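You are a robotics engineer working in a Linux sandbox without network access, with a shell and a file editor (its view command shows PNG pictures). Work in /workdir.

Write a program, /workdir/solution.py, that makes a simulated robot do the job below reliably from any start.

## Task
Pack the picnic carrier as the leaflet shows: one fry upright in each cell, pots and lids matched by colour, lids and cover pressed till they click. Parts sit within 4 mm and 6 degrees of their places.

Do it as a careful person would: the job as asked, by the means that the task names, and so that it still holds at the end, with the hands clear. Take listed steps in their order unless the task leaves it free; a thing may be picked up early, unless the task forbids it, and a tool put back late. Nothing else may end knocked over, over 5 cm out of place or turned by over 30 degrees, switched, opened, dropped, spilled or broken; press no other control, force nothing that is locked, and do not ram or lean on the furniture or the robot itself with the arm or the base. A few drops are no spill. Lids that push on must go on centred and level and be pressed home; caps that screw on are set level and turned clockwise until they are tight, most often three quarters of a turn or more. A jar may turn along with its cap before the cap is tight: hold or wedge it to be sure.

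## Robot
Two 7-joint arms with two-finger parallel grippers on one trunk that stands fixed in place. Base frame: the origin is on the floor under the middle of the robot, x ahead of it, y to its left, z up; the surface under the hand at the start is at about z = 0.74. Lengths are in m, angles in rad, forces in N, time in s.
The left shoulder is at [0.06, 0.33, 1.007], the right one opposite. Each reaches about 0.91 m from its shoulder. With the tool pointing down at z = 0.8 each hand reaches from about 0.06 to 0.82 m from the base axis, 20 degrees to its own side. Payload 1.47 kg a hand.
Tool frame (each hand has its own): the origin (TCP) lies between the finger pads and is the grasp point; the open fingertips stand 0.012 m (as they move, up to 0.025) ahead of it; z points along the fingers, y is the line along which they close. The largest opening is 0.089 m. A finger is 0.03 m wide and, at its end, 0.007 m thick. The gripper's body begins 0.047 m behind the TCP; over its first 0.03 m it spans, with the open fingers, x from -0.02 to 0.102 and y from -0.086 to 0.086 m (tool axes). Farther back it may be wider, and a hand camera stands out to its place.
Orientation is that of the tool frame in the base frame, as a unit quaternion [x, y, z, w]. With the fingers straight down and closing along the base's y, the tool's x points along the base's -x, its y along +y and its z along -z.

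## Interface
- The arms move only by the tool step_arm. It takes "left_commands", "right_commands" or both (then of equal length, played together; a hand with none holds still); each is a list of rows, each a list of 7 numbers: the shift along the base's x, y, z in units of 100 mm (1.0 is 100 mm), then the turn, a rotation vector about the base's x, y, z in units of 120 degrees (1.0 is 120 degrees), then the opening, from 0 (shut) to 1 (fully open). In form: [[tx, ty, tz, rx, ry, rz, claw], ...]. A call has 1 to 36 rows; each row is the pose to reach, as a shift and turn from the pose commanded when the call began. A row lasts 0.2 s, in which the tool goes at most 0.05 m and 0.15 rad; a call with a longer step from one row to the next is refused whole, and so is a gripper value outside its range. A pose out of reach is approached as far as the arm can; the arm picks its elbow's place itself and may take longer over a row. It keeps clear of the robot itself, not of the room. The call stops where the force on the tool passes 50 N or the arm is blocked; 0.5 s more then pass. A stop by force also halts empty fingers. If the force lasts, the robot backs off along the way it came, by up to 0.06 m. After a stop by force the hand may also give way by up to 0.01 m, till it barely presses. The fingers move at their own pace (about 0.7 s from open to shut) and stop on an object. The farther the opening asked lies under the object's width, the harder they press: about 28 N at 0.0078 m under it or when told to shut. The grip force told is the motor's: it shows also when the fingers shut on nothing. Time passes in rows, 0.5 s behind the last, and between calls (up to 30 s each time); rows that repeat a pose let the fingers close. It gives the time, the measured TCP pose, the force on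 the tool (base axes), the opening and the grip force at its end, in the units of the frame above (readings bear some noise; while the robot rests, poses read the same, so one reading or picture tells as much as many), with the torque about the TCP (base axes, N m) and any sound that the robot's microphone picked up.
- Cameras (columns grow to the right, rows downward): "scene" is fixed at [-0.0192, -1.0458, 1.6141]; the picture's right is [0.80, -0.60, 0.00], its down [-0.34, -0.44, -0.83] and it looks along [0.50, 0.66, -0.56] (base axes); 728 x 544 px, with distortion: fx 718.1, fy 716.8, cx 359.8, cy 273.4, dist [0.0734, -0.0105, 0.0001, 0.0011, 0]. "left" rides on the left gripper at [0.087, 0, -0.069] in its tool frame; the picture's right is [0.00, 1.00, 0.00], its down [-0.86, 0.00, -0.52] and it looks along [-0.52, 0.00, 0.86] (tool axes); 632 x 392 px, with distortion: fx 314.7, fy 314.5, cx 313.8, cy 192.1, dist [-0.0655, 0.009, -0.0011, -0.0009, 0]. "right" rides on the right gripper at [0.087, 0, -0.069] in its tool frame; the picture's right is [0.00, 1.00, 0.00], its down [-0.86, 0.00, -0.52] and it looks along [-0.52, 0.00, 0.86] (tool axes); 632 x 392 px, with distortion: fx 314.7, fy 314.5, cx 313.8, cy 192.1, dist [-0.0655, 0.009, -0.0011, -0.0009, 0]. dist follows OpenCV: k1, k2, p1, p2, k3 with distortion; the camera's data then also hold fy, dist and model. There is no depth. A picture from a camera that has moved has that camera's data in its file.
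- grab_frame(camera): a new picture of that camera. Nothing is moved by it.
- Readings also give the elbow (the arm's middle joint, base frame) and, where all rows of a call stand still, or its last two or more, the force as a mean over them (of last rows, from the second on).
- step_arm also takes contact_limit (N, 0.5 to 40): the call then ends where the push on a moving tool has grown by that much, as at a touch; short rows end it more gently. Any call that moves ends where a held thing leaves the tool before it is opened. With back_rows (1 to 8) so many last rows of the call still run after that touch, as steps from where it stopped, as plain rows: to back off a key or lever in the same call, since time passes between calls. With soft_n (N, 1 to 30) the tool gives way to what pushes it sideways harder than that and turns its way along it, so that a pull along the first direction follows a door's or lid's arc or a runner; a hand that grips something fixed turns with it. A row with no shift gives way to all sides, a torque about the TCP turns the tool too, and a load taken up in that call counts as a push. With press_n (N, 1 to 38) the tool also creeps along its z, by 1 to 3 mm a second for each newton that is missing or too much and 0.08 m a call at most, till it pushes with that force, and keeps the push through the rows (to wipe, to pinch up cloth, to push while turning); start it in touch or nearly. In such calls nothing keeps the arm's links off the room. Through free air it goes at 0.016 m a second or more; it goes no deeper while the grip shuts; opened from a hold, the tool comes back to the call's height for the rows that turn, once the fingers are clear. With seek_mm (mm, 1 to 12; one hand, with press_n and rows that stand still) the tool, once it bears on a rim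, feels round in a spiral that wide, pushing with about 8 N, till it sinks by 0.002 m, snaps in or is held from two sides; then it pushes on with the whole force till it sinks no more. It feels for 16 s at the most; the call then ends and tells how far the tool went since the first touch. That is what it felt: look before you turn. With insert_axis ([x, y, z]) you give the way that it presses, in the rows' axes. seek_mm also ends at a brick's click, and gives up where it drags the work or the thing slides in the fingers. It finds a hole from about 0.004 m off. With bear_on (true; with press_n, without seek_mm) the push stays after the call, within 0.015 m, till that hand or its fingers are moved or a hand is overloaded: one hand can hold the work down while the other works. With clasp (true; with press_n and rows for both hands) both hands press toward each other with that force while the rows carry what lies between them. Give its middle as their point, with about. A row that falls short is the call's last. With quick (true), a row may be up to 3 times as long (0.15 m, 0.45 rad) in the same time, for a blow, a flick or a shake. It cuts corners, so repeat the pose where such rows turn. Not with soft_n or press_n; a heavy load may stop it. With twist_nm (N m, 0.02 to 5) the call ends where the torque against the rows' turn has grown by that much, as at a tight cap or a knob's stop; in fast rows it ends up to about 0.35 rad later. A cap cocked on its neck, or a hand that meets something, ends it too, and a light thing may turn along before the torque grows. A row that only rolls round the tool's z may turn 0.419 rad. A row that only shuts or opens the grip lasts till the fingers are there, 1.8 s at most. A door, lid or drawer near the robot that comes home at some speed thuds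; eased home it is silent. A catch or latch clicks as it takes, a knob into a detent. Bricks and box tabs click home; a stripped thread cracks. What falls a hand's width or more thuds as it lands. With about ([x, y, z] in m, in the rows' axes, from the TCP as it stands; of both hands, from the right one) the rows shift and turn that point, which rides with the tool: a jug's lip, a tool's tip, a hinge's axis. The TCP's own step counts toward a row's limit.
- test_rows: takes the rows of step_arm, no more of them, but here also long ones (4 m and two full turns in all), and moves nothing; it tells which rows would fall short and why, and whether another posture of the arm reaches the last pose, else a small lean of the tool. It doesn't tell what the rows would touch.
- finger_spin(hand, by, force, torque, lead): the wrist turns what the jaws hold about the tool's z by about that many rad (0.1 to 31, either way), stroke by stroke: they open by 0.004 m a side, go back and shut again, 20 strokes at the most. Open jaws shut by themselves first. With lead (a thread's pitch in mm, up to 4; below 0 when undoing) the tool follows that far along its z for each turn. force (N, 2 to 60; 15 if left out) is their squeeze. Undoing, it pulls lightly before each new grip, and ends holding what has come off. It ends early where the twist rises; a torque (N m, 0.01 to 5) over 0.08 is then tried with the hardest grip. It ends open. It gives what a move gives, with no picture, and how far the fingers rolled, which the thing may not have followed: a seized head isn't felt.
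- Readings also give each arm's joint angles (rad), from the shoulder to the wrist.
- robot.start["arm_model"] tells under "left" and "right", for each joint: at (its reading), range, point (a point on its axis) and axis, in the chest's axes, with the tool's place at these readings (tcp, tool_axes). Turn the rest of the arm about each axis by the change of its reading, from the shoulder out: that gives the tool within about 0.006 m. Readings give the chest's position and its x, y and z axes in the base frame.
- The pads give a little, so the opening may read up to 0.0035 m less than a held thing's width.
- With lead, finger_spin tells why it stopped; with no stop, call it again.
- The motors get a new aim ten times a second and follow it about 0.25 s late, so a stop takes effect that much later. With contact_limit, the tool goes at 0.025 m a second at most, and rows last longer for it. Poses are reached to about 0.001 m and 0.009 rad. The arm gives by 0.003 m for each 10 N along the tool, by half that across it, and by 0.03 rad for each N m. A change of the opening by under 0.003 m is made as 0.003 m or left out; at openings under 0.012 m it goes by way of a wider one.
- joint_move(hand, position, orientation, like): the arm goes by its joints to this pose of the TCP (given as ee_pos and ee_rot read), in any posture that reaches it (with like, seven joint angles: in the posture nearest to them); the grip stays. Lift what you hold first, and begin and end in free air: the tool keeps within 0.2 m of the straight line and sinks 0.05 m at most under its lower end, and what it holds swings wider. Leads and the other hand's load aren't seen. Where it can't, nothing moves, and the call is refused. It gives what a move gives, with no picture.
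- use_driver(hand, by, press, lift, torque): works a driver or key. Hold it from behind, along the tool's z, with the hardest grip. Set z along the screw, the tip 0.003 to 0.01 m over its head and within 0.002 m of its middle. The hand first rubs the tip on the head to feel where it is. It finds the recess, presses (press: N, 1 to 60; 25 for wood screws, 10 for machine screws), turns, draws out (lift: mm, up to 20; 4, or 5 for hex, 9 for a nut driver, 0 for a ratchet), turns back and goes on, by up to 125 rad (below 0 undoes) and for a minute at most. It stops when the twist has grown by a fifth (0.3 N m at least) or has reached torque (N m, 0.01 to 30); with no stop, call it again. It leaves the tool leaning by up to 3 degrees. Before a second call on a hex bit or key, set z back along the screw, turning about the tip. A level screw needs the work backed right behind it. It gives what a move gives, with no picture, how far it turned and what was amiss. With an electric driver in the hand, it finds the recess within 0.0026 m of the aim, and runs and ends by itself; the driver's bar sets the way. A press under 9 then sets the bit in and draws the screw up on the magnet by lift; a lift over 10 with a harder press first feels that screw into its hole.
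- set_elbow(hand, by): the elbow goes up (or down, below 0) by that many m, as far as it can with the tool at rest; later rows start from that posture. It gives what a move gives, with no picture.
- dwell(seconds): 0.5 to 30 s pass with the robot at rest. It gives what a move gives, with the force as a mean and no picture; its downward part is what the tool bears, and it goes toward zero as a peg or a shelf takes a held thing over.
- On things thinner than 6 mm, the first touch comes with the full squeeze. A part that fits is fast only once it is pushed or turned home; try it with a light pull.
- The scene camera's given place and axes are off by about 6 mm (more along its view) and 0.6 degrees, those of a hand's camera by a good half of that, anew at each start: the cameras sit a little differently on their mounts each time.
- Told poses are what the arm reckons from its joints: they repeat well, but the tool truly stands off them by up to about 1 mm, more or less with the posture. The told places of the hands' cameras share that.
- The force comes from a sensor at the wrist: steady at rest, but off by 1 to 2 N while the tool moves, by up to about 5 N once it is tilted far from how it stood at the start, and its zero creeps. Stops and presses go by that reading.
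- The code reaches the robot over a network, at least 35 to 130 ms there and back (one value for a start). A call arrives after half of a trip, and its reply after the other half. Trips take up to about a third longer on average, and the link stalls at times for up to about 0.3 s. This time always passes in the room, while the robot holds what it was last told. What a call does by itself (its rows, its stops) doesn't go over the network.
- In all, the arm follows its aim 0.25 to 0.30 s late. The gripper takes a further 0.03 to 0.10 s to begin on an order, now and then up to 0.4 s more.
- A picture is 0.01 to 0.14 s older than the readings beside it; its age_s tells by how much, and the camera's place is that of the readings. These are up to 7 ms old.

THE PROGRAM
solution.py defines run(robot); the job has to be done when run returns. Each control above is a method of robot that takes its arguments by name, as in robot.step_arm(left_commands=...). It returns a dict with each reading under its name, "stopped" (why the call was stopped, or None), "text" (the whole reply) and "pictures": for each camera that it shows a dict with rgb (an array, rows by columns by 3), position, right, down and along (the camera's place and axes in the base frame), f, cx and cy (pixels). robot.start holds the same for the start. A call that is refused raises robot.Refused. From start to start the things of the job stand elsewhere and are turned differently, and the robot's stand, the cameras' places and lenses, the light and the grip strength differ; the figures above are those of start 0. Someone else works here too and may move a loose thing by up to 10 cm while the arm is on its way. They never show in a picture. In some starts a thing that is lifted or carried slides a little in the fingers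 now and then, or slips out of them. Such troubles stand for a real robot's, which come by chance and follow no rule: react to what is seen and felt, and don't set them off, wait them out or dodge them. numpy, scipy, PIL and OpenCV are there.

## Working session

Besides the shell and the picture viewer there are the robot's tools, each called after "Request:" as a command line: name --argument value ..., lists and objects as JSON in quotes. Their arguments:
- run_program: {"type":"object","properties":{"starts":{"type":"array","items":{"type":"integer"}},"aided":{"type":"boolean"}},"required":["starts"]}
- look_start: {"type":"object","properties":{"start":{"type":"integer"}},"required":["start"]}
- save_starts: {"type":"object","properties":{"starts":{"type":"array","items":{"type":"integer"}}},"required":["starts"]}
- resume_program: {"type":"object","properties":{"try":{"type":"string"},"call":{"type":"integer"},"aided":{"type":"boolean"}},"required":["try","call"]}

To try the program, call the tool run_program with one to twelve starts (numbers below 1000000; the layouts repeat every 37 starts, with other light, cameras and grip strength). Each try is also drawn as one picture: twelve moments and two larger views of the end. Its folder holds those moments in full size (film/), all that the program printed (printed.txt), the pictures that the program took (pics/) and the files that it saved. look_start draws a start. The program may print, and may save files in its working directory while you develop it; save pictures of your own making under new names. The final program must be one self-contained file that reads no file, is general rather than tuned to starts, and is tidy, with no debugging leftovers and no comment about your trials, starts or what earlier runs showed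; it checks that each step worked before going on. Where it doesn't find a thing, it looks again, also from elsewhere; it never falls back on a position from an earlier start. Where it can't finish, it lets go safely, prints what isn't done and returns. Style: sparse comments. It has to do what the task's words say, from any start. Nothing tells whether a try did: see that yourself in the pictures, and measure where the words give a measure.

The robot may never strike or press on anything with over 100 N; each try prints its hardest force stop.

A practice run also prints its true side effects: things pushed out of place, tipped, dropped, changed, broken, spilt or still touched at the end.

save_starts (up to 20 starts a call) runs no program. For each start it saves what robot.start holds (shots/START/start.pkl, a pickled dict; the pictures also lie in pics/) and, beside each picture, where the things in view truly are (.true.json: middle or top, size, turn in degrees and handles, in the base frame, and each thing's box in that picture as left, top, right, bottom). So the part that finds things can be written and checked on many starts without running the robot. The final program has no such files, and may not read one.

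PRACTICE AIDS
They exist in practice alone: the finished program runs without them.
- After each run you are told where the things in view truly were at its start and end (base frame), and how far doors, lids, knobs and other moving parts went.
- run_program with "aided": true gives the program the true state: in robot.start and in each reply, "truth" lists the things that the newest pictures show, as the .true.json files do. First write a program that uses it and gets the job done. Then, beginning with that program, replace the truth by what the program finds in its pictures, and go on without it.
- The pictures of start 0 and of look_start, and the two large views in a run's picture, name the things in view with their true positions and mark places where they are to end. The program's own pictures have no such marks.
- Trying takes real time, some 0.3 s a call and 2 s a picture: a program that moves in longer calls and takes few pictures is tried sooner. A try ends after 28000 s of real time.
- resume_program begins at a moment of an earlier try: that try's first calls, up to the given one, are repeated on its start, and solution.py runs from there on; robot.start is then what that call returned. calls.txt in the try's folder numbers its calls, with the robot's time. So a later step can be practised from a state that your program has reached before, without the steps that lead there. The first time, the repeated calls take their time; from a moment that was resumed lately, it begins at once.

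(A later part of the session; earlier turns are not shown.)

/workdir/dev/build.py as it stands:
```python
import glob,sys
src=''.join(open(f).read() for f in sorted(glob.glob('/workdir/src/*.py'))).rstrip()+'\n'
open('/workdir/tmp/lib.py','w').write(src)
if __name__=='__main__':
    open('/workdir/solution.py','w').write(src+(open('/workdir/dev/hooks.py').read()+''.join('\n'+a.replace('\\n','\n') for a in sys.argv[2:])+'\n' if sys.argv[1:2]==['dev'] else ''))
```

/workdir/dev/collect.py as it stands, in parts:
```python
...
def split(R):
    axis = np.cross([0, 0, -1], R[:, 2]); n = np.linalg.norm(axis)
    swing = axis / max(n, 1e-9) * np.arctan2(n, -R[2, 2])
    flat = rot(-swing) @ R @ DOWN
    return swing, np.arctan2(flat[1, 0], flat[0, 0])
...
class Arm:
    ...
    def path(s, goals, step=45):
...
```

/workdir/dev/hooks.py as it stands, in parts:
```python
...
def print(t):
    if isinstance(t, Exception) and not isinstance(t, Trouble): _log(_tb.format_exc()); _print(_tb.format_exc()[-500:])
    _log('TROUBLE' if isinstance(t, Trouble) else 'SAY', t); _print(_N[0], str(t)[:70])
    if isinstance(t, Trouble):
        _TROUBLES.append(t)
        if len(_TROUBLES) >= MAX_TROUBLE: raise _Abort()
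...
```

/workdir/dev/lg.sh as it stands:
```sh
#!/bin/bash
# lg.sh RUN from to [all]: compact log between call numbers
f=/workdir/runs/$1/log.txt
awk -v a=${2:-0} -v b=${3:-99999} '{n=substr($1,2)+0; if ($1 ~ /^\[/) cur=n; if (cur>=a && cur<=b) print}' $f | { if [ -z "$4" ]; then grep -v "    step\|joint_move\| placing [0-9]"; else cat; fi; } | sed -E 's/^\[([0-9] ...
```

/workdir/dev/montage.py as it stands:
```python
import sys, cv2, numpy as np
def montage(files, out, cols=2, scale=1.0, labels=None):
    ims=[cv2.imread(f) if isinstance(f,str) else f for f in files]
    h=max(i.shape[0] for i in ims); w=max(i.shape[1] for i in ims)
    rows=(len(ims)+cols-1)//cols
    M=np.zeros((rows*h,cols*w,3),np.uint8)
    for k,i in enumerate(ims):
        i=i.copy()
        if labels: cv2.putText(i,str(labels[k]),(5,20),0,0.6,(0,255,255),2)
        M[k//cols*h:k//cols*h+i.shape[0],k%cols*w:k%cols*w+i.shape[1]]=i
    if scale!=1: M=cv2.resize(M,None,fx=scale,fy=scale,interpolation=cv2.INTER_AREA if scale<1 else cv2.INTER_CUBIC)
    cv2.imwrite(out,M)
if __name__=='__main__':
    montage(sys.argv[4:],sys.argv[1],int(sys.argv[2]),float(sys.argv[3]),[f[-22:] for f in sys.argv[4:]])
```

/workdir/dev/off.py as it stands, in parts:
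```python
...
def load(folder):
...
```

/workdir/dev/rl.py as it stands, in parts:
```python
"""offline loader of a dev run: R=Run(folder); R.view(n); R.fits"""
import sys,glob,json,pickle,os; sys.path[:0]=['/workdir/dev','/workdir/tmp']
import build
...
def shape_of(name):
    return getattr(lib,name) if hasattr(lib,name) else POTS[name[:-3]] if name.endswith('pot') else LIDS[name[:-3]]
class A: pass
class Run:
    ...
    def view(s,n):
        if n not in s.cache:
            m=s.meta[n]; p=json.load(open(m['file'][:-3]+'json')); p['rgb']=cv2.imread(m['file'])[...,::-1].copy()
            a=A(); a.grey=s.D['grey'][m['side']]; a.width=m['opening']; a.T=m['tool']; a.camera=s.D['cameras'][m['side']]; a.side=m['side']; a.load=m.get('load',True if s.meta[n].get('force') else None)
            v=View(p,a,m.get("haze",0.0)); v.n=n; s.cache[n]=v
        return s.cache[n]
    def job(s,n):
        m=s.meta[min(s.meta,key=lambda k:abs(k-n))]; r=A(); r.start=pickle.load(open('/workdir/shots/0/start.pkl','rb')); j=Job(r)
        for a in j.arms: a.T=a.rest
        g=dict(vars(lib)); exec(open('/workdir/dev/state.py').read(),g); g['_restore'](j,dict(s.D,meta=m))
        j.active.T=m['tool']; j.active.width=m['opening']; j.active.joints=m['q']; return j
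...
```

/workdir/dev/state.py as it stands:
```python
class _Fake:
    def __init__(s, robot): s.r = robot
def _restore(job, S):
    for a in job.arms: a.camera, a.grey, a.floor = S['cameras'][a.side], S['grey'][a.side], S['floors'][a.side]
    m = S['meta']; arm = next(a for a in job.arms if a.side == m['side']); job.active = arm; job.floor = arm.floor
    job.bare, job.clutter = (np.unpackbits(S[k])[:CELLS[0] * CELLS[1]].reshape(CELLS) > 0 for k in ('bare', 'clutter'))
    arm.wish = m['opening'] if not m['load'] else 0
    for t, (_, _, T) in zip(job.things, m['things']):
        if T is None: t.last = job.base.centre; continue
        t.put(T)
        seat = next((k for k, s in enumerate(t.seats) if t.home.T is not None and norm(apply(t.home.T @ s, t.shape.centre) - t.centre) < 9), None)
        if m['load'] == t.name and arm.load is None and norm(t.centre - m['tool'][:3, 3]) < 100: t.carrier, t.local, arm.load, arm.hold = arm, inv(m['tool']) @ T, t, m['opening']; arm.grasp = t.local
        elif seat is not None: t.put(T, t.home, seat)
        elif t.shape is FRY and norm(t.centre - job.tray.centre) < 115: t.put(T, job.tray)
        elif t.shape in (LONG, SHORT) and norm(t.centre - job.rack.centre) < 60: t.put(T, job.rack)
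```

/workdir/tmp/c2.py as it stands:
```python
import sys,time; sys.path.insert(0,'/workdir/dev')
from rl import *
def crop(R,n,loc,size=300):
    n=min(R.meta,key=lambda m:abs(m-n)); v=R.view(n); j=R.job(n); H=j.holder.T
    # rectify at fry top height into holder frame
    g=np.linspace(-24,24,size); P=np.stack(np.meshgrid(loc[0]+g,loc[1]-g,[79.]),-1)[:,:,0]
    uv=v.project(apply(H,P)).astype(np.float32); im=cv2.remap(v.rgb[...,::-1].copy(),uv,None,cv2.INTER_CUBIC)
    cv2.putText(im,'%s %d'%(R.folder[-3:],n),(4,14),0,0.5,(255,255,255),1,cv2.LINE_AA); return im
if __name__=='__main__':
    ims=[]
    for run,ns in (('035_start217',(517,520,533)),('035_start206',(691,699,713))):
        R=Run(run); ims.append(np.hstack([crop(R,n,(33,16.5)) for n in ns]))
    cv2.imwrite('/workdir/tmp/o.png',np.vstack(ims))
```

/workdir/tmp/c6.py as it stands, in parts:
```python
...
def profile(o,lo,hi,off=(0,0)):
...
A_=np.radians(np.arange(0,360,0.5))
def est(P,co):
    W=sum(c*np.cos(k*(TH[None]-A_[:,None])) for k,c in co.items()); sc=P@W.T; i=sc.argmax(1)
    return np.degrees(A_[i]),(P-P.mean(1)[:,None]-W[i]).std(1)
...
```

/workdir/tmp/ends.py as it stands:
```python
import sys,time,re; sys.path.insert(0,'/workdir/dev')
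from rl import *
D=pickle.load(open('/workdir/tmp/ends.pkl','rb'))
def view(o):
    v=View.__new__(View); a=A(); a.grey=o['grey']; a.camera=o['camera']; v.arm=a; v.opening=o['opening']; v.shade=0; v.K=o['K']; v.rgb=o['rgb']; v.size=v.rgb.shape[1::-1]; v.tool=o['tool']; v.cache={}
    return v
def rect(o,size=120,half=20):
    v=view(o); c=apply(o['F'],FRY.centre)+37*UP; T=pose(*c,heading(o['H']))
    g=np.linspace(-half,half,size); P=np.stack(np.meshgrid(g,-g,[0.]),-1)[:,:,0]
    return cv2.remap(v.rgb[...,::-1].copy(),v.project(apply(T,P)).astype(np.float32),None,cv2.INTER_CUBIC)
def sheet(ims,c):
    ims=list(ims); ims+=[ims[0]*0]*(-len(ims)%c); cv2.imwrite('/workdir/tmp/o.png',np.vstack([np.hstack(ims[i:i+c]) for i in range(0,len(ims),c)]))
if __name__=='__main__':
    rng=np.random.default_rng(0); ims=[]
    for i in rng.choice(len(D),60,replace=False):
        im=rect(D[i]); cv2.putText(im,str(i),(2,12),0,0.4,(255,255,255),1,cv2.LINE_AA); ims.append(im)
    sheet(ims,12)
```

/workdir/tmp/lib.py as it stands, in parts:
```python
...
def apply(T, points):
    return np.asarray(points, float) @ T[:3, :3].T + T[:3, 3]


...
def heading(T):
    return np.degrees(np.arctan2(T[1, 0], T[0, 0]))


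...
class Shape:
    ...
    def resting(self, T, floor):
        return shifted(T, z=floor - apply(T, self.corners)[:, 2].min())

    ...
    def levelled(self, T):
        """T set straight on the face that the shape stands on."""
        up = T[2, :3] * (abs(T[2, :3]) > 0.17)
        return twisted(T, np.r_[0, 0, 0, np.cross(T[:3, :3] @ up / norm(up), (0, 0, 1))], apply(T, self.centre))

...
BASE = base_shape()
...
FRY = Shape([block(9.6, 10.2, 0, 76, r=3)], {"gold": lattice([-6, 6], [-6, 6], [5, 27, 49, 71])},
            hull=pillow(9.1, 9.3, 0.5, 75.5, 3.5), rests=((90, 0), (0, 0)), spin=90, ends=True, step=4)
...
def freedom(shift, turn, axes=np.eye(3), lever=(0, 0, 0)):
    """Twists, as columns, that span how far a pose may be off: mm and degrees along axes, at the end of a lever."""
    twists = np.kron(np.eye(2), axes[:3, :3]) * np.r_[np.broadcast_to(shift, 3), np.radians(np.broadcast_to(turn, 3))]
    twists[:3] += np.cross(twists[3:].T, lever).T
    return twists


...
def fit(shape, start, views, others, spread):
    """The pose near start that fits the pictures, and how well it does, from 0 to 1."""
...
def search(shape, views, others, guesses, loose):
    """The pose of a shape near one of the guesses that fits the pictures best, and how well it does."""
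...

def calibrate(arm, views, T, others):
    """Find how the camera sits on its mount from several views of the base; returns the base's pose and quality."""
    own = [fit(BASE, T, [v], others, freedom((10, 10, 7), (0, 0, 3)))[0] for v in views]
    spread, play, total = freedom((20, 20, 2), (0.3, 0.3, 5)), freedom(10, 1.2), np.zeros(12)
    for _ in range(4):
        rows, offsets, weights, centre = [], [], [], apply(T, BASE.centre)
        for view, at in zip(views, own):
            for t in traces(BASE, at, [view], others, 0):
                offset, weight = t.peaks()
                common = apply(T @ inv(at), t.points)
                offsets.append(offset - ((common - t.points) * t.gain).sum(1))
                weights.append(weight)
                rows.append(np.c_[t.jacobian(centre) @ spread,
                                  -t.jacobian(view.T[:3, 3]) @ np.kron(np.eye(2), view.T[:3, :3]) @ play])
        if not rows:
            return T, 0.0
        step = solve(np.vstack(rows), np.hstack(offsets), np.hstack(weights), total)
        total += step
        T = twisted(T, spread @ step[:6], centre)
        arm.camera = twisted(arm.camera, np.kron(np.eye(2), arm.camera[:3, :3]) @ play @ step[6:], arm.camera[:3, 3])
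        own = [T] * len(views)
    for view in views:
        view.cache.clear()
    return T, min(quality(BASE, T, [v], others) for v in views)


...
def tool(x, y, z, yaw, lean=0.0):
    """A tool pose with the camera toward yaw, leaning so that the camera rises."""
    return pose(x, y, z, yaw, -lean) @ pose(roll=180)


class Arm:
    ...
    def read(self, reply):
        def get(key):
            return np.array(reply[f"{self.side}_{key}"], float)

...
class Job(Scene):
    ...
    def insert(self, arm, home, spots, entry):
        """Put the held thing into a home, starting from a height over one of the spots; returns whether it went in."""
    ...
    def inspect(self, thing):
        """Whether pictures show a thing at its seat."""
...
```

View /workdir/tmp/o.png

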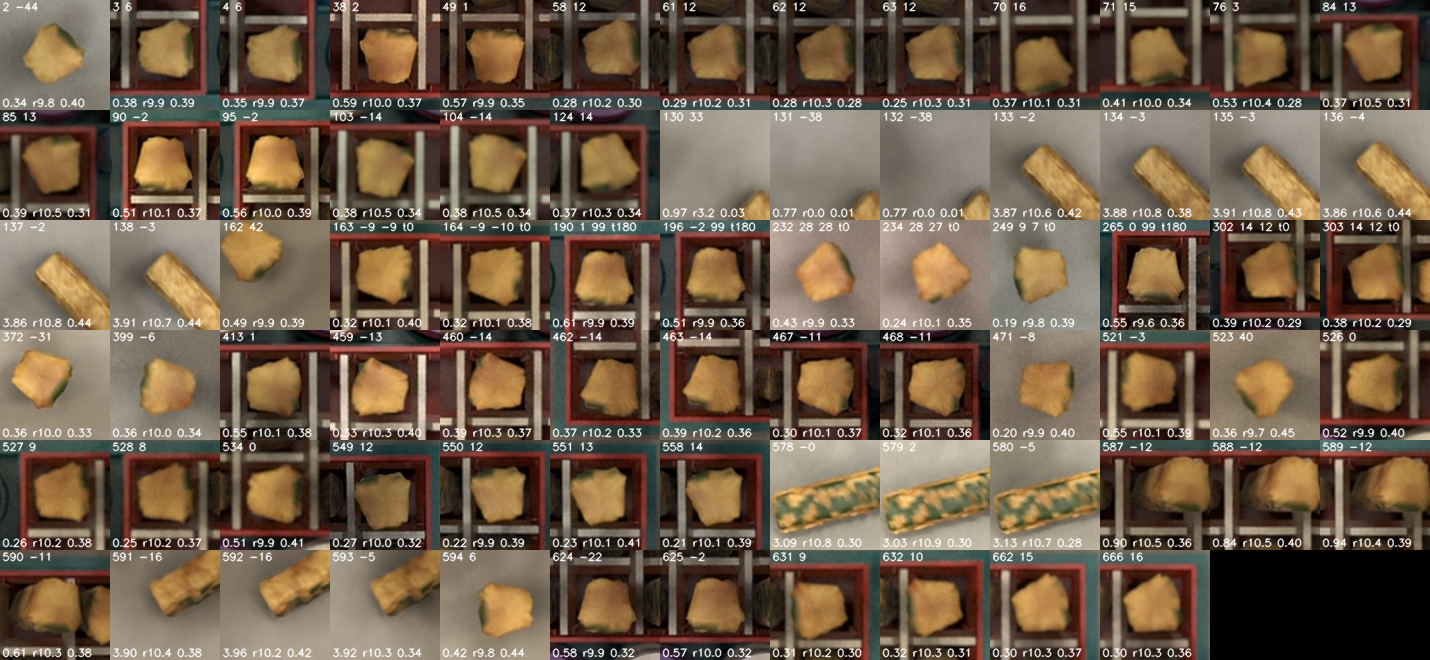

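```bash
cd /workdir && cat > tmp/c8.py <<'EOF'
import sys; sys.path.insert(0,'/workdir/tmp')
from c6 import *
ty=np.array([np.nan if o['truth'] is None or 3<o['truth']['tilt']<177 else (o['truth']['yaw']-heading(o['H'])+45)%90-45 for o in D]); has=~np.isnan(ty)
flip=np.array([o['truth'] is not None and o['truth']['tilt']>177 for o in D])
out=[profile(o,0.3,0.7) for o in D]; P=np.array([r for r,_,_ in out])
a,res=est(P,{3:-.8,4:-.45,5:.5,7:.15,8:-.1,10:.1,11:.1}); y=(a+45)%90-45
ref=np.round(a/90)*90+np.where(has,np.nan_to_num(ty),0); good=(abs(y)<4)&(res<0.7)&(abs(P.mean(1)-10.15)<0.7)
al=np.array([np.interp(TH+np.radians(r),TH,p,period=2*np.pi) for p,r in zip(P,ref)])
print('flipped labelled',flip.sum())
M=[al[good&has&~flip].mean(0),al[good&flip].mean(0)]
for _ in range(3):
    g=np.argmin([(al-m).std(1) for m in M],0); M=[al[good&(g==k)].mean(0) for k in (0,1)]
print(np.bincount(g[good]))
for st in (2,3):
    tms=[m[::st].round(1) for m in M]; print([t.tolist() for t in tms])
    W=np.array([np.interp(TH-x,TH[::st],tm,period=2*np.pi) for tm in tms for x in A_]); d=np.array([np.sqrt(((p-W)**2).mean(1)) for p in P]); i=d.argmin(1); a=np.degrees(A_[i%len(A_)]); res=d.min(1)
    y=(a+45)%90-45; e=((y-ty+45)%90-45)[has]; ok=abs(y)<5
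    print(st,'err mean %.2f sd %.2f max %.1f'%(e.mean(),e.std(),abs(e).max()),'flip',((y-ty+45)%90-45)[flip].round(1).tolist(),'| all sd %.2f n>4: %d n>5: %d'%(y[ok].std(),(abs(y)>4).sum(),(abs(y)>5).sum()),'res',np.percentile(res[has],[50,90,100]).round(2).tolist(),[(int(k),round(float(res[k]),2)) for k in np.argsort(res) if 0.47<res[k]<3])
EOF
python tmp/c8.py; dev/lg.sh 035_start209 455 500 | grep -v "placing end" | cut -c1-150 | head -40
```

```text
flipped labelled 12
[504  96]
[[9.5, 9.6, 9.8, 10.2, 10.8, 11.5, 11.6, 11.4, 10.2, 9.3, 9.0, 8.9, 9.1, 9.7, 10.5, 11.1, 10.8, 10.0, 10.0, 10.4, 10.7, 10.7, 11.0, 10.2, 9.6, 9.2, 9.2, 9.3, 9.8, 11.1, 11.7, 11.0, 10.7, 9.8, 9.3, 9.3], [8.6, 8.8, 9.2, 10.2, 11.2, 11.5, 11.5, 11.3, 10.2, 9.4, 9.1, 9.0, 9.2, 9.8, 10.4, 10.4, 10.1, 9.7, 10.1, 10.5, 10.6, 10.6, 10.6, 10.0, 9.3, 9.1, 9.1, 9.3, 9.9, 11.0, 11.4, 11.1, 11.2, 10.2, 9.2, 8.7]]
2 err mean -0.13 sd 1.05 max 4.0 flip [-0.2, -0.6, -1.2, -0.2, 0.7, 1.1, 0.4, -4.0, -2.5, 0.6, -3.5, -0.9] | all sd 1.54 n>4: 58 n>5: 55 res [0.26, 0.36, 0.58] [(87, 0.48), (624, 0.49), (323, 0.5), (190, 0.51), (73, 0.52), (633, 0.52), (76, 0.53), (78, 0.53), (639, 0.53), (637, 0.54), (530, 0.54), (628, 0.55), (265, 0.58), (590, 0.61), (588, 0.94), (587, 1.0), (589, 1.02)]
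[[9.5, 9.7, 10.2, 11.2, 11.6, 10.8, 9.3, 8.9, 9.1, 10.2, 11.1, 10.3, 10.0, 10.6, 10.7, 10.7, 9.6, 9.2, 9.3, 10.3, 11.7, 10.9, 9.8, 9.2], [8.6, 8.9, 10.2, 11.4, 11.5, 10.8, 9.4, 9.0, 9.2, 10.2, 10.4, 9.8, 10.1, 10.6, 10.6, 10.3, 9.3, 9.0, 9.3, 10.4, 11.4, 11.1, 10.2, 8.9]]
3 err mean -0.14 sd 1.21 max 4.0 flip [-0.2, -1.1, -1.7, -0.2, 0.7, 1.1, 0.9, -4.0, -2.5, 0.6, -3.5, -0.9] | all sd 1.67 n>4: 60 n>5: 55 res [0.29, 0.38, 0.59] [(624, 0.47), (120, 0.47), (86, 0.48), (87, 0.48), (536, 0.48), (162, 0.48), (190, 0.5), (323, 0.51), (73, 0.52), (633, 0.53), (78, 0.54), (637, 0.55), (639, 0.55), (76, 0.55), (530, 0.56), (628, 0.56), (265, 0.59), (590, 0.6), (588, 0.93), (587, 1.0), (589, 1.01)]
479 refit BASE q 0.89 d [0.5 2.1 0] 
479 refit FRY q 0.15 d [4.1 -1.6 0] 
479 search FRY 4 4 q 0.18 (536.2 59.0 818.5 yaw 109.0 tilt 180.0)
479 refit FRY q 0.12 d [7 -1.8 0] 
479 search FRY 4 4 q 0.17 (534.8 22.4 818.5 yaw 159.7 tilt 180.0)
479 TROUBLE the fry is not where it was
480 RECOVER fry
489 refit BASE q 0.85 d [0 -0.1 0] 
489 search FRY 3 6 q 0.61 (532.2 -6.1 752.2 yaw 87.1 tilt 90.0)
489 search FRY 3 6 q 0.62 (534.7 -6.7 758.4 yaw 176.0 tilt 89.7)
489 search FRY 3 6 q 0.44 (536.7 -7.6 764.6 yaw 154.8 tilt 85.1)
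489 search FRY 3 6 q 0.44 (645.5 163.7 784.1 yaw 20.2 tilt 15.6)
489 search FRY 3 6 q 0.36 (697.7 146.6 807.5 yaw -51.8 tilt 91.5)
489 search FRY 3 6 q 0.36 (679.4 146.6 827.9 yaw 78.3 tilt 90.2)
489 RECOVERED (532.2 -6.1 752.2 yaw 87.1 tilt 90.0)
489 plan right cost 9.8 w 19 pick[2.6 lean 45 bear 53 slack 230 open 34] place[4.2 lean -45 bear -130 slack 141 open 28 seat 2 drop 4]
494 refit FRY q 0.61 d [-0.9 -2.2 0] r [0 0 1.4] 
494 refit FRY q 0.59 d [0.1 0.5 0] 
494 plan right cost 9.8 w 19 pick[2.3 lean 45 bear 55 slack 227 open 34] place[4.6 lean -45 bear -130 slack 141 open 28 seat 2 drop 4]
495 test: right hand would fall short: row 19, 20 (row 19: joint 7 at its end (1 is at the shoulder); short by 0.002 m and 0.454 rad; another posture 
499 plan right cost 10.9 w 19 pick[1.9 lean -30 bear -126 slack 211 open 34] place[5.2 lean 60 bear 49 slack 183 open 28 seat 3 drop 4]
```

```bash
cd /workdir && cat >> tmp/c8.py <<'EOF'
print('----')
Aall=al[good].mean(0); Aa=al[good&~flip&(g==0)].mean(0); mir=lambda m: np.roll(m[::-1],1)
for name,M in (('all',[Aall]),('A',[Aa]),('A+mir',[Aa,mir(Aa)]),('A+flip',[Aa,al[good&flip].mean(0)]),('sym',[(Aall+mir(Aall))/2])):
    st=2; tms=[m[::st].round(1) for m in M]
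    W=np.array([np.interp(TH-x,TH[::st],tm,period=2*np.pi) for tm in tms for x in A_]); d=np.array([np.sqrt(((p-W)**2).mean(1)) for p in P]); i=d.argmin(1); a=np.degrees(A_[i%len(A_)]); res=d.min(1)
    y=(a+45)%90-45; e=((y-ty+45)%90-45)[has]; ok=abs(y)<5
    print(name,'err mean %.2f sd %.2f max %.1f'%(e.mean(),e.std(),abs(e).max()),'flip',((y-ty+45)%90-45)[flip].round(1).tolist(),'| all sd %.2f n>4: %d n>5: %d'%(y[ok].std(),(abs(y)>4).sum(),(abs(y)>5).sum()),'res',np.percentile(res[has],[50,90,100]).round(2).tolist(),np.sort(res[res<3])[-8:].round(2).tolist())
print(Aall[::2].round(1).tolist())
EOF
python tmp/c8.py | sed -n '/----/,$p'; dev/lg.sh 035_start209 440 470 all| grep -v "placing end" | cut -c1-170 | head -40
```

```text
----
all err mean -0.14 sd 1.01 max 4.0 flip [-1.2, 1.9, -0.7, -1.2, -0.8, 1.1, -0.6, -4.0, -2.5, 0.1, -3.5, -0.9] | all sd 1.53 n>4: 57 n>5: 50 res [0.27, 0.38, 0.8] [0.6, 0.61, 0.62, 0.68, 0.8, 0.97, 1.03, 1.06]
A err mean -0.11 sd 0.97 max 4.0 flip [-1.2, 1.9, -0.7, -1.2, -0.8, 1.1, 0.4, -4.0, -2.5, 0.1, -3.5, -0.9] | all sd 1.49 n>4: 58 n>5: 54 res [0.27, 0.39, 0.84] [0.64, 0.64, 0.66, 0.71, 0.84, 0.98, 1.04, 1.07]
A+mir err mean 0.23 sd 1.41 max 4.0 flip [-0.7, 1.9, -0.7, -0.7, -0.8, 1.1, 0.4, -4.0, -2.5, 0.1, -3.5, -0.9] | all sd 1.83 n>4: 64 n>5: 56 res [0.26, 0.37, 0.81] [0.62, 0.62, 0.63, 0.64, 0.81, 0.87, 0.93, 0.93]
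A+flip err mean 0.09 sd 1.30 max 4.2 flip [-0.2, -0.1, -0.7, -0.2, 0.7, 1.6, 0.9, -4.0, -2.5, 0.6, -3.5, -0.9] | all sd 1.69 n>4: 71 n>5: 57 res [0.27, 0.36, 0.57] [0.54, 0.54, 0.55, 0.57, 0.59, 0.94, 1.0, 1.01]
sym err mean 0.51 sd 1.09 max 3.7 flip [-0.7, 1.9, -0.7, -0.7, -0.3, 1.1, 0.4, -3.0, -2.5, 0.1, -3.0, -0.4] | all sd 1.59 n>4: 53 n>5: 51 res [0.32, 0.43, 0.77] [0.62, 0.62, 0.63, 0.65, 0.77, 0.91, 0.98, 0.99]
[9.4, 9.5, 9.7, 10.2, 10.9, 11.5, 11.6, 11.4, 10.2, 9.3, 9.0, 8.9, 9.1, 9.7, 10.5, 11.0, 10.7, 10.0, 10.0, 10.4, 10.7, 10.7, 10.9, 10.2, 9.5, 9.2, 9.2, 9.3, 9.8, 11.1, 11.6, 11.0, 10.8, 9.9, 9.3, 9.2]
441 grip FRY q 0.46 d [-0.6 -1.5 -1.1] r [2.7 0 -1.6] 
441 refit BASE q 0.83 d [0.1 -0.1 0] 
441 refit HOLDER q 0.92 d [0 0.2 0] 
441 placing 3.3 lean -30 bear -132 slack 136 seat 3 drop 0
442 step r 8 [642.4 -42.1 904.1] F [-0.7, -0.8, 1.7] w 0.0197 q [-0.4 0.7 0.9 1.7 -0.1 0.7 2.2] stopped in row 5 (right hand): the force on the tool changed by as much as
442 descend short 13.9
444 grip FRY q 0.49 d [-0.5 -2.5 -0.9] r [4.3 0 -2.5] 
444 refit BASE q 0.83 d [-0.3 -0.2 0] 
444 refit HOLDER q 0.93 d [0.1 0.3 0] 
444 placing 3.3 lean -30 bear -133 slack 130 seat 3 drop 0
445 step r 21 [643.6 -40.5 904.2] F [-0.8, -0.2, 1.6] w 0.0197 q [-0.4 0.7 0.9 1.6 -0.1 0.7 2.2] stopped in row 5 (right hand): the force on the tool changed by as much a
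445 descend short 73.7
446 step r 3 [643.2 -40.9 909.3] F [-0.8, 0.3, -0.4] w 0.0197 q [-0.4 0.7 0.9 1.6 -0.1 0.8 2.2] 
446 insert False
446 placing 1.5 lean -30 bear 50 slack 52 seat None drop 0.0
447 step r 4 [643 -41 921.5] F [-1.0, 0.1, -0.2] w 0.0197 q [-0.4 0.7 0.9 1.6 0 0.8 2.2] 
448 step r 22 [580.3 2.7 894] F [-0.6, 0.3, -0.2] w 0.0197 q [0 0.7 0.9 1.5 -0.7 1.2 1] 
449 step r 20 [528.2 39.9 835.6] F [-1.3, 0.0, 0.0] w 0.0197 q [0.4 1 0.9 1.1 -1 1.7 -0.4] 
450 step r 12 [528.9 38.6 820.8] F [-0.9, 0.4, 0.7] w 0.0197 q [0.4 1.1 0.9 1.1 -1 1.7 -0.4] stopped in row 11 (right hand): the force on the tool changed by as much as w
450 descend short 3.3
451 step r 2 [529 38.6 820.8] F [-0.9, 0.2, 0.6] w 0.0283 q [0.4 1.1 0.9 1.1 -1 1.7 -0.4] 
451 plan right cost 2.6 w 19 pick[0.0 lean 0 bear 53 slack 135 open 34] place[0.8 lean -0 bear 49 slack 33 open 28 seat 2 drop 0]
452 step r 5 [528.8 38.9 860.7] F [-1.2, 0.2, 0.3] w 0.0283 q [0.4 1 0.9 1.1 -1 1.8 -0.4] 
453 step r 22 [361.5 -330.4 1028.5] F [-0.5, 0.4, -0.2] w 0.0283 q [-0.6 -0.7 0.5 2.4 0.3 1.4 -0.5] 
454 step r 7 [330.2 -400.2 1059.7] F [-0.8, 0.6, 0.1] w 0.0283 q [-0.7 -0.7 0.3 2.4 0.2 1.5 -0.5] 
455 joint_move r 0 [317.2 -382.2 1046.3] F [-1.1, 0.1, 0.1] w 0.0283 q [-0.2 -0.7 0 2.4 0 1.5 -0.2] 
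457 step r 22 [483.5 -13.9 875.1] F [-1.1, -0.1, -0.4] w 0.0343 q [0.2 0.1 0.4 2.3 -0.1 0.4 0.1] 
458 step r 3 [482.9 -15.6 875] F [-1.1, 0.1, 0.0] w 0.0343 q [0.2 0.1 0.4 2.3 -0.2 0.4 0.1] 
461 step r 10 [507.1 -33.3 875.3] F [-0.6, 0.0, 0.3] w 0.0343 q [-0.1 0.2 0.6 2.2 0.2 0.5 -0.8] 
464 step r 16 [472.9 13.4 874.8] F [-1.0, -0.2, -0.3] w 0.0343 q [0.5 0.2 0.3 2.2 -0.5 0.5 1] 
467 step r 18 [537.2 4.5 868.1] F [-0.8, 0.5, 0.0] w 0.0343 q [0.5 0.5 0.2 1.7 -0.1 1 1.8] 
468 step r 2 [537.2 4.4 868.1] F [-0.6, 0.5, 0.2] w 0.0888 q [0.5 0.5 0.2 1.7 -0.1 1 1.8] 
```

```bash
cd /workdir && cat > tmp/c9.py <<'EOF'
import glob,re,collections
rows=[]
for f in sorted(glob.glob('/workdir/runs/0[23][0-9]_*/log.txt')):
    run=f.split('/')[-2]
    if int(run[:3]) not in (22,23,30,35): continue
    L=open(f).read().split('\n'); cur=None; plan=None
    for i,l in enumerate(L):
        m=re.search(r'PACK (\w+) \((\S+) (\S+) (\S+) yaw (\S+) tilt (\S+)\)',l)
        if 'PACK ' in l: cur=m if m and m[1]=='fry' and float(m[6])>80 and float(m[6])<100 else None
        if ' plan ' in l: plan=re.search(r'pick\[(\S+) lean (\S+) bear (\S+) slack (\S+) open (\S+)\] place\[(\S+) lean (\S+)',l)
        if cur and (' took ' in l or 'grip on the fry missed' in l):
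            w=re.search(r'took w (\S+)',l)
            if not w: w=re.search(r' w (\S+) q',[x for x in L[i-3:i] if ' step ' in x][0])
            nxt=next(x for x in L[i+1:] if 'TROUBLE' in x or 'insert' in x or 'INJECT' in x or 'END' in x or ' plan ' in x)
            res='miss' if 'missed' in l else 'slip%d'%(int(nxt[1:].split()[0])-int(l[1:].split()[0])) if 'left the fing' in nxt else 'inj' if 'INJECT' in nxt else 'ok' if 'True' in nxt or 'plan' in nxt else 'fail'
            rows.append((float(w[1]),float(plan[2]),float(plan[5]),res,run[4:],l.split()[0],float(cur[4]))); cur=None
print(len(rows))
for lo,hi in ((0,16),(16,17.5),(17.5,18.5),(18.5,19.5),(19.5,20.3),(20.3,30)):
    print(lo,hi,collections.Counter(r[3] for r in rows if lo<=r[0]<hi))
for lean in sorted({round(r[1]/15)*15 for r in rows}):
    s=[r for r in rows if round(r[1]/15)*15==lean]; print('lean',lean,len(s),'w med',sorted(r[0] for r in s)[len(s)//2],collections.Counter(r[3] for r in s))
print([r for r in rows if r[3] not in ('ok','inj')])
EOF
python tmp/c9.py
```

```text
236
0 16 Counter({'miss': 3})
16 17.5 Counter({'ok': 4, 'slip1': 1, 'slip2': 1})
17.5 18.5 Counter({'ok': 9})
18.5 19.5 Counter({'ok': 25, 'fail': 1, 'slip1': 1})
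19.5 20.3 Counter({'ok': 179, 'fail': 6, 'slip3': 2, 'slip2': 1})
20.3 30 Counter({'ok': 2, 'fail': 1})
lean -30 33 w med 19.9 Counter({'ok': 33})
lean 0 1 w med 20.0 Counter({'ok': 1})
lean 15 1 w med 20.0 Counter({'ok': 1})
lean 30 14 w med 18.1 Counter({'ok': 14})
lean 45 137 w med 20.0 Counter({'ok': 127, 'fail': 4, 'slip3': 2, 'slip2': 2, 'miss': 1, 'slip1': 1})
lean 60 50 w med 20.0 Counter({'ok': 43, 'fail': 4, 'miss': 2, 'slip1': 1})
[(20.0, 45.0, 28.0, 'slip3', 'start121', '[459', 761.9), (20.0, 45.0, 34.0, 'fail', 'start130', '[438', 762.5), (20.8, 60.0, 24.0, 'fail', 'start21', '[357', 762.3), (20.1, 45.0, 34.0, 'fail', 'start21', '[416', 762.4), (20.0, 60.0, 34.0, 'fail', 'start31', '[474', 762.5), (20.0, 45.0, 34.0, 'fail', 'start32', '[365', 762.0), (0.0148, 60.0, 28.0, 'miss', 'start151', '[505', 764.3), (19.9, 45.0, 34.0, 'slip2', 'start152', '[465', 761.4), (20.2, 45.0, 34.0, 'slip3', 'start181', '[369', 763.6), (0.0, 45.0, 34.0, 'miss', 'start181', '[460', 763.7), (19.1, 60.0, 28.0, 'fail', 'start181', '[677', 763.1), (20.1, 45.0, 34.0, 'fail', 'start206', '[426', 763.6), (17.1, 60.0, 34.0, 'slip1', 'start206', '[462', 763.5), (0.0144, 60.0, 28.0, 'miss', 'start206', '[543', 765.0), (17.1, 45.0, 28.0, 'slip2', 'start206', '[643', 765.0), (19.9, 60.0, 34.0, 'fail', 'start209', '[433', 763.8), (19.2, 45.0, 24.0, 'slip1', 'start217', '[467', 762.5)]
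```

```bash
cd /workdir && dev/lg.sh 035_start206 591 634 all | grep -v "placing end\|placing [0-9]" | cut -c1-150 | head -70; cat > tmp/c2b.py <<'EOF'
import sys; sys.path.insert(0,'/workdir/tmp')
from c2 import *
R=Run('035_start206'); cv2.imwrite('/workdir/tmp/o.png',np.hstack([crop(R,n,(0,-16.5),220) for n in (591,594,608,621,633,722,739)]))
EOF
python tmp/c2b.py
```

```text
591 refit BASE q 0.82 d [-0.9 -3.2 0] 
591 refit HOLDER q 0.93 d [0.1 0 0] 
591 inspect fry 1.00 local (-3.5 -16.1 4.0 yaw 0.8 tilt 0.0) 
591 PACKED fry True
591 plan left cost 10.4 w 19 pick[4.7 lean -0 bear 37 slack 78 open 24] place[1.7 lean -0 bear 37 slack 76 open 24 seat 0 drop 0]
594 refit BASE q 0.83 d [0 0 -0] 
594 refit HOLDER q 0.93 d [0 0 0] 
594 plan left cost 10.9 w 19 pick[6.7 lean -0 bear -54 slack 68 open 28] place[0.7 lean 0 bear -54 slack 67 open 28 seat 0 drop 0]
596 step l 15 [616.4 -5.3 865.5] F [0.3, -0.1, -0.8] w 0.0267 q [0.1 0.8 0.6 1.3 -0.5 1.2 -0.7] 
597 step l 9 [616.5 -4.6 847.1] F [0.3, 0.0, -0.5] w 0.0267 q [0.1 0.8 0.6 1.3 -0.5 1.1 -0.7] 
597 descend short 0.3
598 step l 2 [616.5 -4.6 847.1] F [0.5, -0.1, -0.6] w 0.0201 q [0.1 0.8 0.6 1.3 -0.5 1.1 -0.7] 
598 took w 20.1 q [0.1 0.8 0.6 1.3 -0.5 1.1 -0.7]
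599 step l 5 [615.9 -4.6 863.1] F [0.4, -0.2, -0.9] w 0.0201 q [0.1 0.8 0.6 1.3 -0.5 1.2 -0.7] 
601 grip FRY q 0.51 d [0 -0.7 0.8] r [1.1 0 0] 
601 refit BASE q 0.81 d [0.7 -0.3 0] 
601 refit HOLDER q 0.87 d [0 0 0] 
602 step l 3 [618.1 -9.3 862.1] F [0.2, 0.0, -0.9] w 0.0201 q [0.2 0.8 0.6 1.2 -0.5 1.2 -0.7] 
603 step l 8 [617.5 -9.4 853.5] F [0.3, -0.1, -0.8] w 0.0201 q [0.2 0.8 0.6 1.3 -0.5 1.2 -0.7] 
603 descend short 0.5
604 step l 2 [617.5 -9.5 853.6] F [0.4, 0.0, -0.6] w 0.0285 q [0.2 0.8 0.6 1.3 -0.5 1.2 -0.7] 
604 insert True
604 PACK fry (617.3 -9.2 752.9 yaw -85.2 tilt 0.0)
605 step l 4 [618.2 -9.6 866.3] F [0.5, -0.1, -0.7] w 0.0285 q [0.2 0.8 0.6 1.2 -0.4 1.2 -0.7] 
606 step l 15 [565.2 19.3 878.2] F [0.4, -0.2, -0.7] w 0.0285 q [0.1 0.3 0.5 2 -0.3 0.5 0.2] 
608 refit BASE q 0.81 d [-0.4 0.3 0] 
608 refit HOLDER q 0.92 d [0 0 0] 
608 inspect fry 1.00 local (2.6 -17.7 4.0 yaw 2.9 tilt 0.0) 
608 PACKED fry True
608 plan left cost 8.8 w 19 pick[4.7 lean -0 bear 39 slack 66 open 24] place[0.7 lean 0 bear -54 slack 66 open 28 seat 0 drop 0]
610 step l 5 [564 16.7 879.2] F [0.4, -0.1, -0.7] w 0.0243 q [0.1 0.3 0.5 2 -0.3 0.5 0.3] 
612 refit BASE q 0.80 d [0.1 0.1 0] 
612 refit HOLDER q 0.92 d [0 0 0] 
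612 plan left cost 8.8 w 19 pick[4.7 lean -0 bear 39 slack 66 open 24] place[0.7 lean -0 bear -54 slack 66 open 28 seat 0 drop 0]
614 step l 13 [614.8 -11.6 864.9] F [0.1, -0.1, -0.9] w 0.0243 q [0.3 0.8 0.3 1.3 -0.3 1.1 0.8] 
615 step l 9 [616.5 -11.9 847.1] F [0.4, -0.2, -0.9] w 0.0243 q [0.3 0.8 0.3 1.3 -0.3 1.1 0.8] 
615 descend short 0.3
616 step l 2 [616.9 -12 850.6] F [0.2, 0.3, 0.7] w 0.0 q [0.3 0.8 0.3 1.3 -0.3 1.1 0.8] stopped in row 2 (left hand): the held thing left the tool; th
617 step l 2 [616.8 -11.8 849.7] F [0.3, 0.0, -0.9] w 0.024 q [0.3 0.8 0.3 1.3 -0.3 1.1 0.8] 
617 TROUBLE the grip on the fry missed
618 step l 5 [617.2 -12 875.3] F [0.2, 0.2, -1.0] w 0.024 q [0.3 0.7 0.3 1.3 -0.2 1.2 0.8] 
618 PACK fry (616.0 -11.7 752.8 yaw -83.1 tilt 0.0)
619 step l 13 [563.2 16.8 878.5] F [0.4, -0.3, -0.7] w 0.024 q [0.1 0.3 0.5 2 -0.3 0.5 0.2] 
621 refit BASE q 0.80 d [-0.2 -0.3 0] 
621 refit HOLDER q 0.92 d [0.1 0 0] 
621 inspect fry 1.00 local (2.7 -17.1 4.0 yaw 4.4 tilt 0.0) 
621 PACKED fry True
621 plan left cost 8.8 w 19 pick[4.7 lean -0 bear 41 slack 65 open 24] place[0.7 lean 0 bear -54 slack 66 open 28 seat 0 drop 0]
624 refit BASE q 0.81 d [0 0 -0] 
624 refit HOLDER q 0.92 d [0 0 0] 
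624 plan left cost 8.8 w 19 pick[4.7 lean -0 bear 42 slack 65 open 24] place[0.7 lean -0 bear -54 slack 66 open 28 seat 0 drop 0]
626 step l 14 [617.3 -11.1 865.1] F [0.2, -0.1, -0.7] w 0.024 q [0.3 0.8 0.3 1.3 -0.2 1.1 0.9] 
627 step l 9 [616.2 -11.9 847.6] F [0.3, -0.1, -0.7] w 0.024 q [0.3 0.8 0.3 1.3 -0.2 1.1 0.9] 
627 descend short 0.8
628 step l 2 [617.1 -11.6 849.9] F [0.3, 0.5, 2.5] w 0.0 q [0.3 0.8 0.3 1.3 -0.2 1.1 0.9] 
629 step l 2 [616.7 -12 849.1] F [0.5, 0.8, 2.5] w 0.024 q [0.3 0.8 0.3 1.3 -0.2 1.1 0.9] 
629 TROUBLE the grip on the fry missed
630 step l 5 [616.1 -12.4 872.6] F [0.4, 0.0, -0.7] w 0.024 q [0.3 0.7 0.3 1.3 -0.2 1.1 0.9] 
630 PACK fry (616.5 -11.7 752.8 yaw -79.3 tilt 0.0)
631 step l 13 [564.6 16.8 878.3] F [0.5, -0.2, -0.7] w 0.024 q [0.1 0.3 0.5 2 -0.3 0.5 0.2] 
633 refit BASE q 0.77 d [0.1 0 0] 
633 refit HOLDER q 0.91 d [0.1 -1 0] 
633 inspect fry 1.00 local (3.7 -15.9 4.0 yaw 2.5 tilt 0.0) 
633 PACKED fry True
633 STRAIGHT True astray True
633 PACK fry (708.3 381.8 765.0 yaw 15.9 tilt 90.0)
633 plan left cost 13.9 w 19 pick[3.9 lean 45 bear 1 slack 225 open 28] place[6.1 lean -45 bear -142 slack 156 open 28 seat 5 drop 8]
```

View /workdir/tmp/o.png

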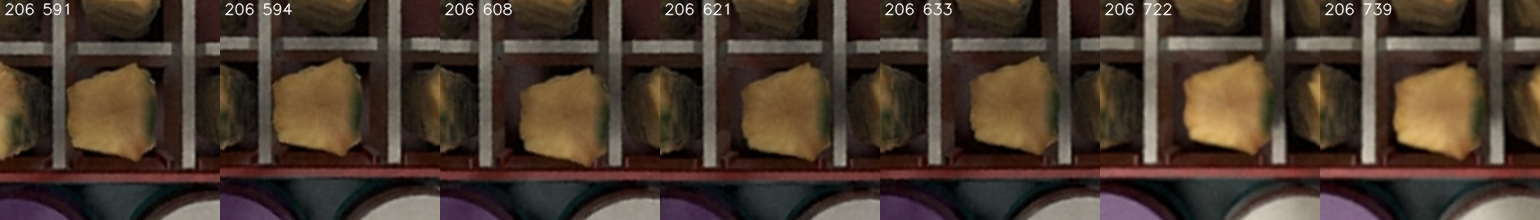

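```bash
cd /workdir && cat > tmp/c10.py <<'EOF'
import glob,re,numpy as np
for f in sorted(glob.glob('/workdir/runs/03[05]_*/log.txt')):
    L=open(f).read().split('\n'); s=next(l for l in L if 'SURVEY' in l); fl=re.search(r'floors \[(.*?)\]',s)[1].split()
    # first contact heights when seating rigid parts: descend short before insert True
    out={'l':[],'r':[]}; cur=''; side='l'; drop=0
    for i,l in enumerate(L):
        if 'PACK ' in l: cur=l
        m=re.search(r'step ([lr]) ',l)
        if m: side=m[1]
        if 'insert True' in l and any(k in cur for k in ('pot','shaker','ice','holder')):
            out[side].append(float(re.search(r'short (\S+)',[x for x in L[i-4:i] if 'descend' in x][-1])[1]))
    zs=[float(re.search(r'PACK fry \(\S+ \S+ (\S+)',l)[1]) for l in L if re.search(r'PACK fry \(\S+ \S+ 7[45]\d\.\d yaw \S+ tilt 0',l)]
    print(f.split('/')[-2][-3:],fl,'L',out['l'],'R',out['r'],'seated z',np.round(np.mean(zs),1) if zs else '')
EOF
python tmp/c10.py
```

```text
148 ['740.6', '740.2'] L [] R [3.3, 3.4, 3.3, 3.2, 2.8, 2.5] seated z 750.6
149 ['739.6', '739.9'] L [3.1] R [3.1, 3.1, 3.1, 3.2, 3.1] seated z 749.6
151 ['742.4', '740.8'] L [] R [3.0, 3.4, 3.5, 2.7, 3.2, 2.9] seated z 752.4
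152 ['738.6', '740.2'] L [3.2] R [0.7, 3.1, 3.2, 3.3, 2.8] seated z 748.6
153 ['739.6', '740.4'] L [] R [3.5, 2.7, 3.0, 2.9, 3.1, 2.4] seated z 749.7
155 ['740.', '739.1'] L [] R [3.3, 3.2, 3.0, 2.6, 3.0, 3.0] seated z 749.3
160 ['740.2', '740.1'] L [] R [3.3, 3.0, 2.9, 2.8, 3.1, 3.5] seated z 750.2
166 ['739.8', '740.2'] L [3.0] R [3.1, 3.3, 3.2, 3.1, 3.1] seated z 749.8
169 ['739.6', '740.6'] L [] R [3.2] seated z 
176 ['740.8', '739.9'] L [] R [3.2, 3.2, 3.3, 2.9, 3.3, 3.2] seated z 750.8
181 ['740.8', '742.2'] L [3.3, 2.8, 3.2, 2.8] R [3.2, 3.8] seated z 750.9
184 ['741.3', '739.5'] L [3.6, 3.0] R [3.5, 3.2, 3.0, 2.7] seated z 751.2
193 ['740.8', '740.1'] L [3.0, 3.0, 3.3, 5.0] R [3.0, 2.8] seated z 750.8
198 ['741.4', '740.1'] L [3.3, 3.3, 2.9] R [2.8, 2.9, 3.3] seated z 751.3
201 ['742.4', '740.1'] L [3.3, 3.0, 3.4, 3.0, 2.6, 2.8] R [] seated z 752.4
206 ['742.9', '739.9'] L [1.5] R [3.0, 2.9, 2.8, 3.1, 3.3] seated z 750.6
207 ['740.8', '739.6'] L [3.5, 2.8] R [2.9, 3.3, 3.3, 2.8] seated z 750.9
208 ['740.6', '740.1'] L [] R [3.8, 3.2, 3.2] seated z 
209 ['741.1', '742.5'] L [2.0] R [3.8, 3.5, 3.1, 3.1, 3.2] seated z 750.0
210 ['741.', '739.7'] L [] R [2.9, 2.5, 3.1, 2.7, 2.8, 2.5] seated z 751.0
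211 ['739.9', '739.9'] L [3.4, 3.1] R [3.0, 3.0, 3.2, 2.6] seated z 749.9
212 ['740.1', '738.2'] L [3.3, 2.9, 3.2, 2.5] R [3.0, 3.2] seated z 750.2
214 ['740.', '741.9'] L [] R [3.1, 3.1, 3.3, 2.8, 3.2, 2.9] seated z 750.0
217 ['740.', '740.4'] L [3.1] R [3.4, 3.3, 3.5, 3.2, 2.5] seated z 750.2
```

```bash
cd /workdir && cat > tmp/c11.py <<'EOF'
import glob,re,numpy as np
rows=[]
for f in sorted(glob.glob('/workdir/runs/03[05]_*/log.txt')):
    L=open(f).read().split('\n'); s=next(l for l in L if 'SURVEY' in l); fl=dict(zip('lr',map(float,re.search(r'floors \[(.*?)\]',s)[1].split())))
    for i,l in enumerate(L):
        if 'PACK ' in l: cur=l
        m=re.search(r'step ([lr]) \d+ \[\s*(\S+)\s+(\S+)\s+(\S+?)\s*\]',l)
        if m: side=m[1]
        m=re.search(r'press 6 proud (\S+)',l)
        if m: rows.append((side,fl[side],float(m[1]),f.split('/')[-2][-3:]))
for side in 'lr':
    a=np.array([r[1:3] for r in rows if r[0]==side])
    if len(a)>2: print(side,len(a),'slope',np.polyfit(a[:,0]-740,a[:,1],1).round(2),'sd proud %.2f'%a[:,1].std(),'proud+floor: mean %.2f sd %.2f'%((a.sum(1)).mean(),a.sum(1).std()))
print(sorted((r[1],r[2],r[0]) for r in rows))
EOF
python tmp/c11.py
```

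```text
l 40 slope [-1.02  0.03] sd proud 1.04 proud+floor: mean 740.02 sd 0.41
r 4 slope [-1.33 -0.03] sd proud 0.60 proud+floor: mean 739.85 sd 0.15
[(738.6, 1.4, 'l'), (738.6, 1.5, 'l'), (739.6, 0.1, 'l'), (739.6, 0.3, 'l'), (739.8, -0.0, 'l'), (739.8, 0.1, 'l'), (739.9, 0.1, 'r'), (739.9, 0.1, 'r'), (739.9, 0.5, 'l'), (739.9, 0.7, 'l'), (740.0, -1.0, 'l'), (740.0, -0.9, 'l'), (740.0, 0.3, 'l'), (740.0, 0.4, 'l'), (740.0, 0.4, 'l'), (740.0, 0.5, 'l'), (740.1, -0.3, 'l'), (740.1, -0.2, 'l'), (740.2, -0.2, 'l'), (740.2, -0.0, 'l'), (740.6, -0.9, 'l'), (740.6, -0.9, 'l'), (740.8, -1.3, 'l'), (740.8, -1.1, 'r'), (740.8, -1.1, 'r'), (740.8, -1.0, 'l'), (740.8, -0.9, 'l'), (740.8, -0.8, 'l'), (740.8, -0.6, 'l'), (740.8, -0.6, 'l'), (740.8, -0.4, 'l'), (740.8, -0.3, 'l'), (741.0, -0.8, 'l'), (741.0, -0.6, 'l'), (741.1, -1.3, 'l'), (741.1, -1.2, 'l'), (741.3, -0.3, 'l'), (741.3, -0.3, 'l'), (741.4, -1.7, 'l'), (741.4, -1.6, 'l'), (742.4, -2.8, 'l'), (742.4, -2.7, 'l'), (742.9, -3.1, 'l'), (742.9, -2.9, 'l')]
```

```bash
cd /workdir && cat > tmp/c12.py <<'EOF'
import sys,time,re,inspect; sys.path.insert(0,'/workdir/dev')
from rl import *
src=inspect.getsource(lib.calibrate)
def variant(z,tilt):
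    g=dict(vars(lib)); exec(src.replace('freedom((20, 20, 2), (0.3, 0.3, 5))','freedom((20, 20, %s), (%s, %s, 5))'%(z,tilt,tilt)),g); return g['calibrate']
V={'old':None,'z0':variant(0,0.3),'z0t0':variant(0,0)}
out={k:[] for k in V}
for f in sorted(glob.glob('/workdir/runs/03[05]_*/dev.pkl'))[int(sys.argv[1])::2]:
    R=Run(os.path.dirname(f)); lay=int(R.folder.split('start')[1])%37
    tr={(u['name'],*u['centre']):u for g in glob.glob('/workdir/shots/%d/pics/*.true.json'%lay) for u in (lambda x: x if isinstance(x,list) else x.get('things',[]))(json.load(open(g))) if 'centre' in u}
    C=np.array([u['centre'] for u in tr.values()])*1000
    ns=sorted(R.meta); j=R.job(ns[20]); B=R.meta[ns[19]]['things'][0][2]
    for side,cal in (('left',ns[8:13]),('right',ns[13:18])):
        fits=[F for F in R.fits if F['who']=='refit' and len(F['views'])==1 and R.meta[F['views'][0]]['side']==side and F['q']>0.55 and not F['members'] and F['shape'] not in ('BASE','RACK','TRAY','LONG','SHORT','COVER') and norm(C-apply(F['U'],shape_of(F['shape']).centre),axis=1).min()<5]
        fits=list({F['views'][0]:F for F in fits}.values())
        for name,fn in V.items():
            a=A(); a.camera=R.D['cameras'][side].copy(); floor=R.D['floors'][side]
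            if fn:
                vs=[R.view(n) for n in cal]
                for v in vs: v.arm.camera=a.camera; a.grey=v.arm.grey; v.arm=a; v.cache.clear()
                T,q=fn(a,vs,BASE.resting(BASE.levelled(B),740.0),[]); floor=740.0
            E=[]
            for F in fits:
                sh=shape_of(F['shape']); v=R.view(F['views'][0]); v.arm.camera=a.camera; v.cache.clear()
                st=sh.resting(sh.levelled(F['U']),floor+12.5*(sh is FRY)); U,q=fit(sh,st,[v],[(shape_of(s),t) for s,t in F['others']],freedom((3,3,0.8),(0.3,0.3,2)))
                c=apply(U,sh.centre); e=c-C[norm(C-c,axis=1).argmin()]; E.append(np.r_[v.tool[:3,:3].T@np.r_[e[:2],0],e[2],q])
            if E: out[name].append((R.folder[-3:],side,R.D['floors'][side],np.array(E)))
        R.cache.clear()
pickle.dump(out,open('/workdir/tmp/cal%s.pkl'%sys.argv[1],'wb'))
EOF
(python tmp/c12.py 0 & python tmp/c12.py 1; wait) 2>&1 | tail -5; python - <<'EOF'
import pickle,numpy as np
np.set_printoptions(precision=2,suppress=True)
O=[pickle.load(open('/workdir/tmp/cal%d.pkl'%k,'rb')) for k in (0,1)]
for name in O[0]:
    rows=O[0][name]+O[1][name]
    for lab,sel in (('all',rows),('bad floor',[r for r in rows if abs(r[2]-740)>1.2])):
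        E=np.vstack([r[3] for r in sel]); print(name,lab,len(E),'mean',E.mean(0),'sd',E.std(0),'rms xy %.2f'%np.sqrt((E[:,:3]**2).sum(1).mean()),'max %.1f'%np.linalg.norm(E[:,:3],axis=1).max())
EOF
```

```text
old all 263 mean [-0.27  0.09 -0.14  0.53  0.74] sd [0.77 0.78 0.3  1.01 0.13] rms xy 1.18 max 3.3
old bad floor 66 mean [-0.38  0.06 -0.2   1.58  0.73] sd [0.83 0.8  0.39 1.32 0.12] rms xy 1.29 max 2.7
z0 all 263 mean [-0.16  0.07 -0.09 -0.01  0.74] sd [0.72 0.8  0.25 0.13 0.13] rms xy 1.12 max 3.3
z0 bad floor 66 mean [-0.07  0.05 -0.06  0.    0.72] sd [0.69 0.8  0.26 0.13 0.12] rms xy 1.09 max 2.5
z0t0 all 263 mean [-0.17  0.08 -0.09 -0.01  0.74] sd [0.71 0.79 0.24 0.13 0.13] rms xy 1.11 max 3.3
z0t0 bad floor 66 mean [-0.09  0.07 -0.08  0.    0.72] sd [0.66 0.77 0.23 0.13 0.12] rms xy 1.05 max 2.5
```

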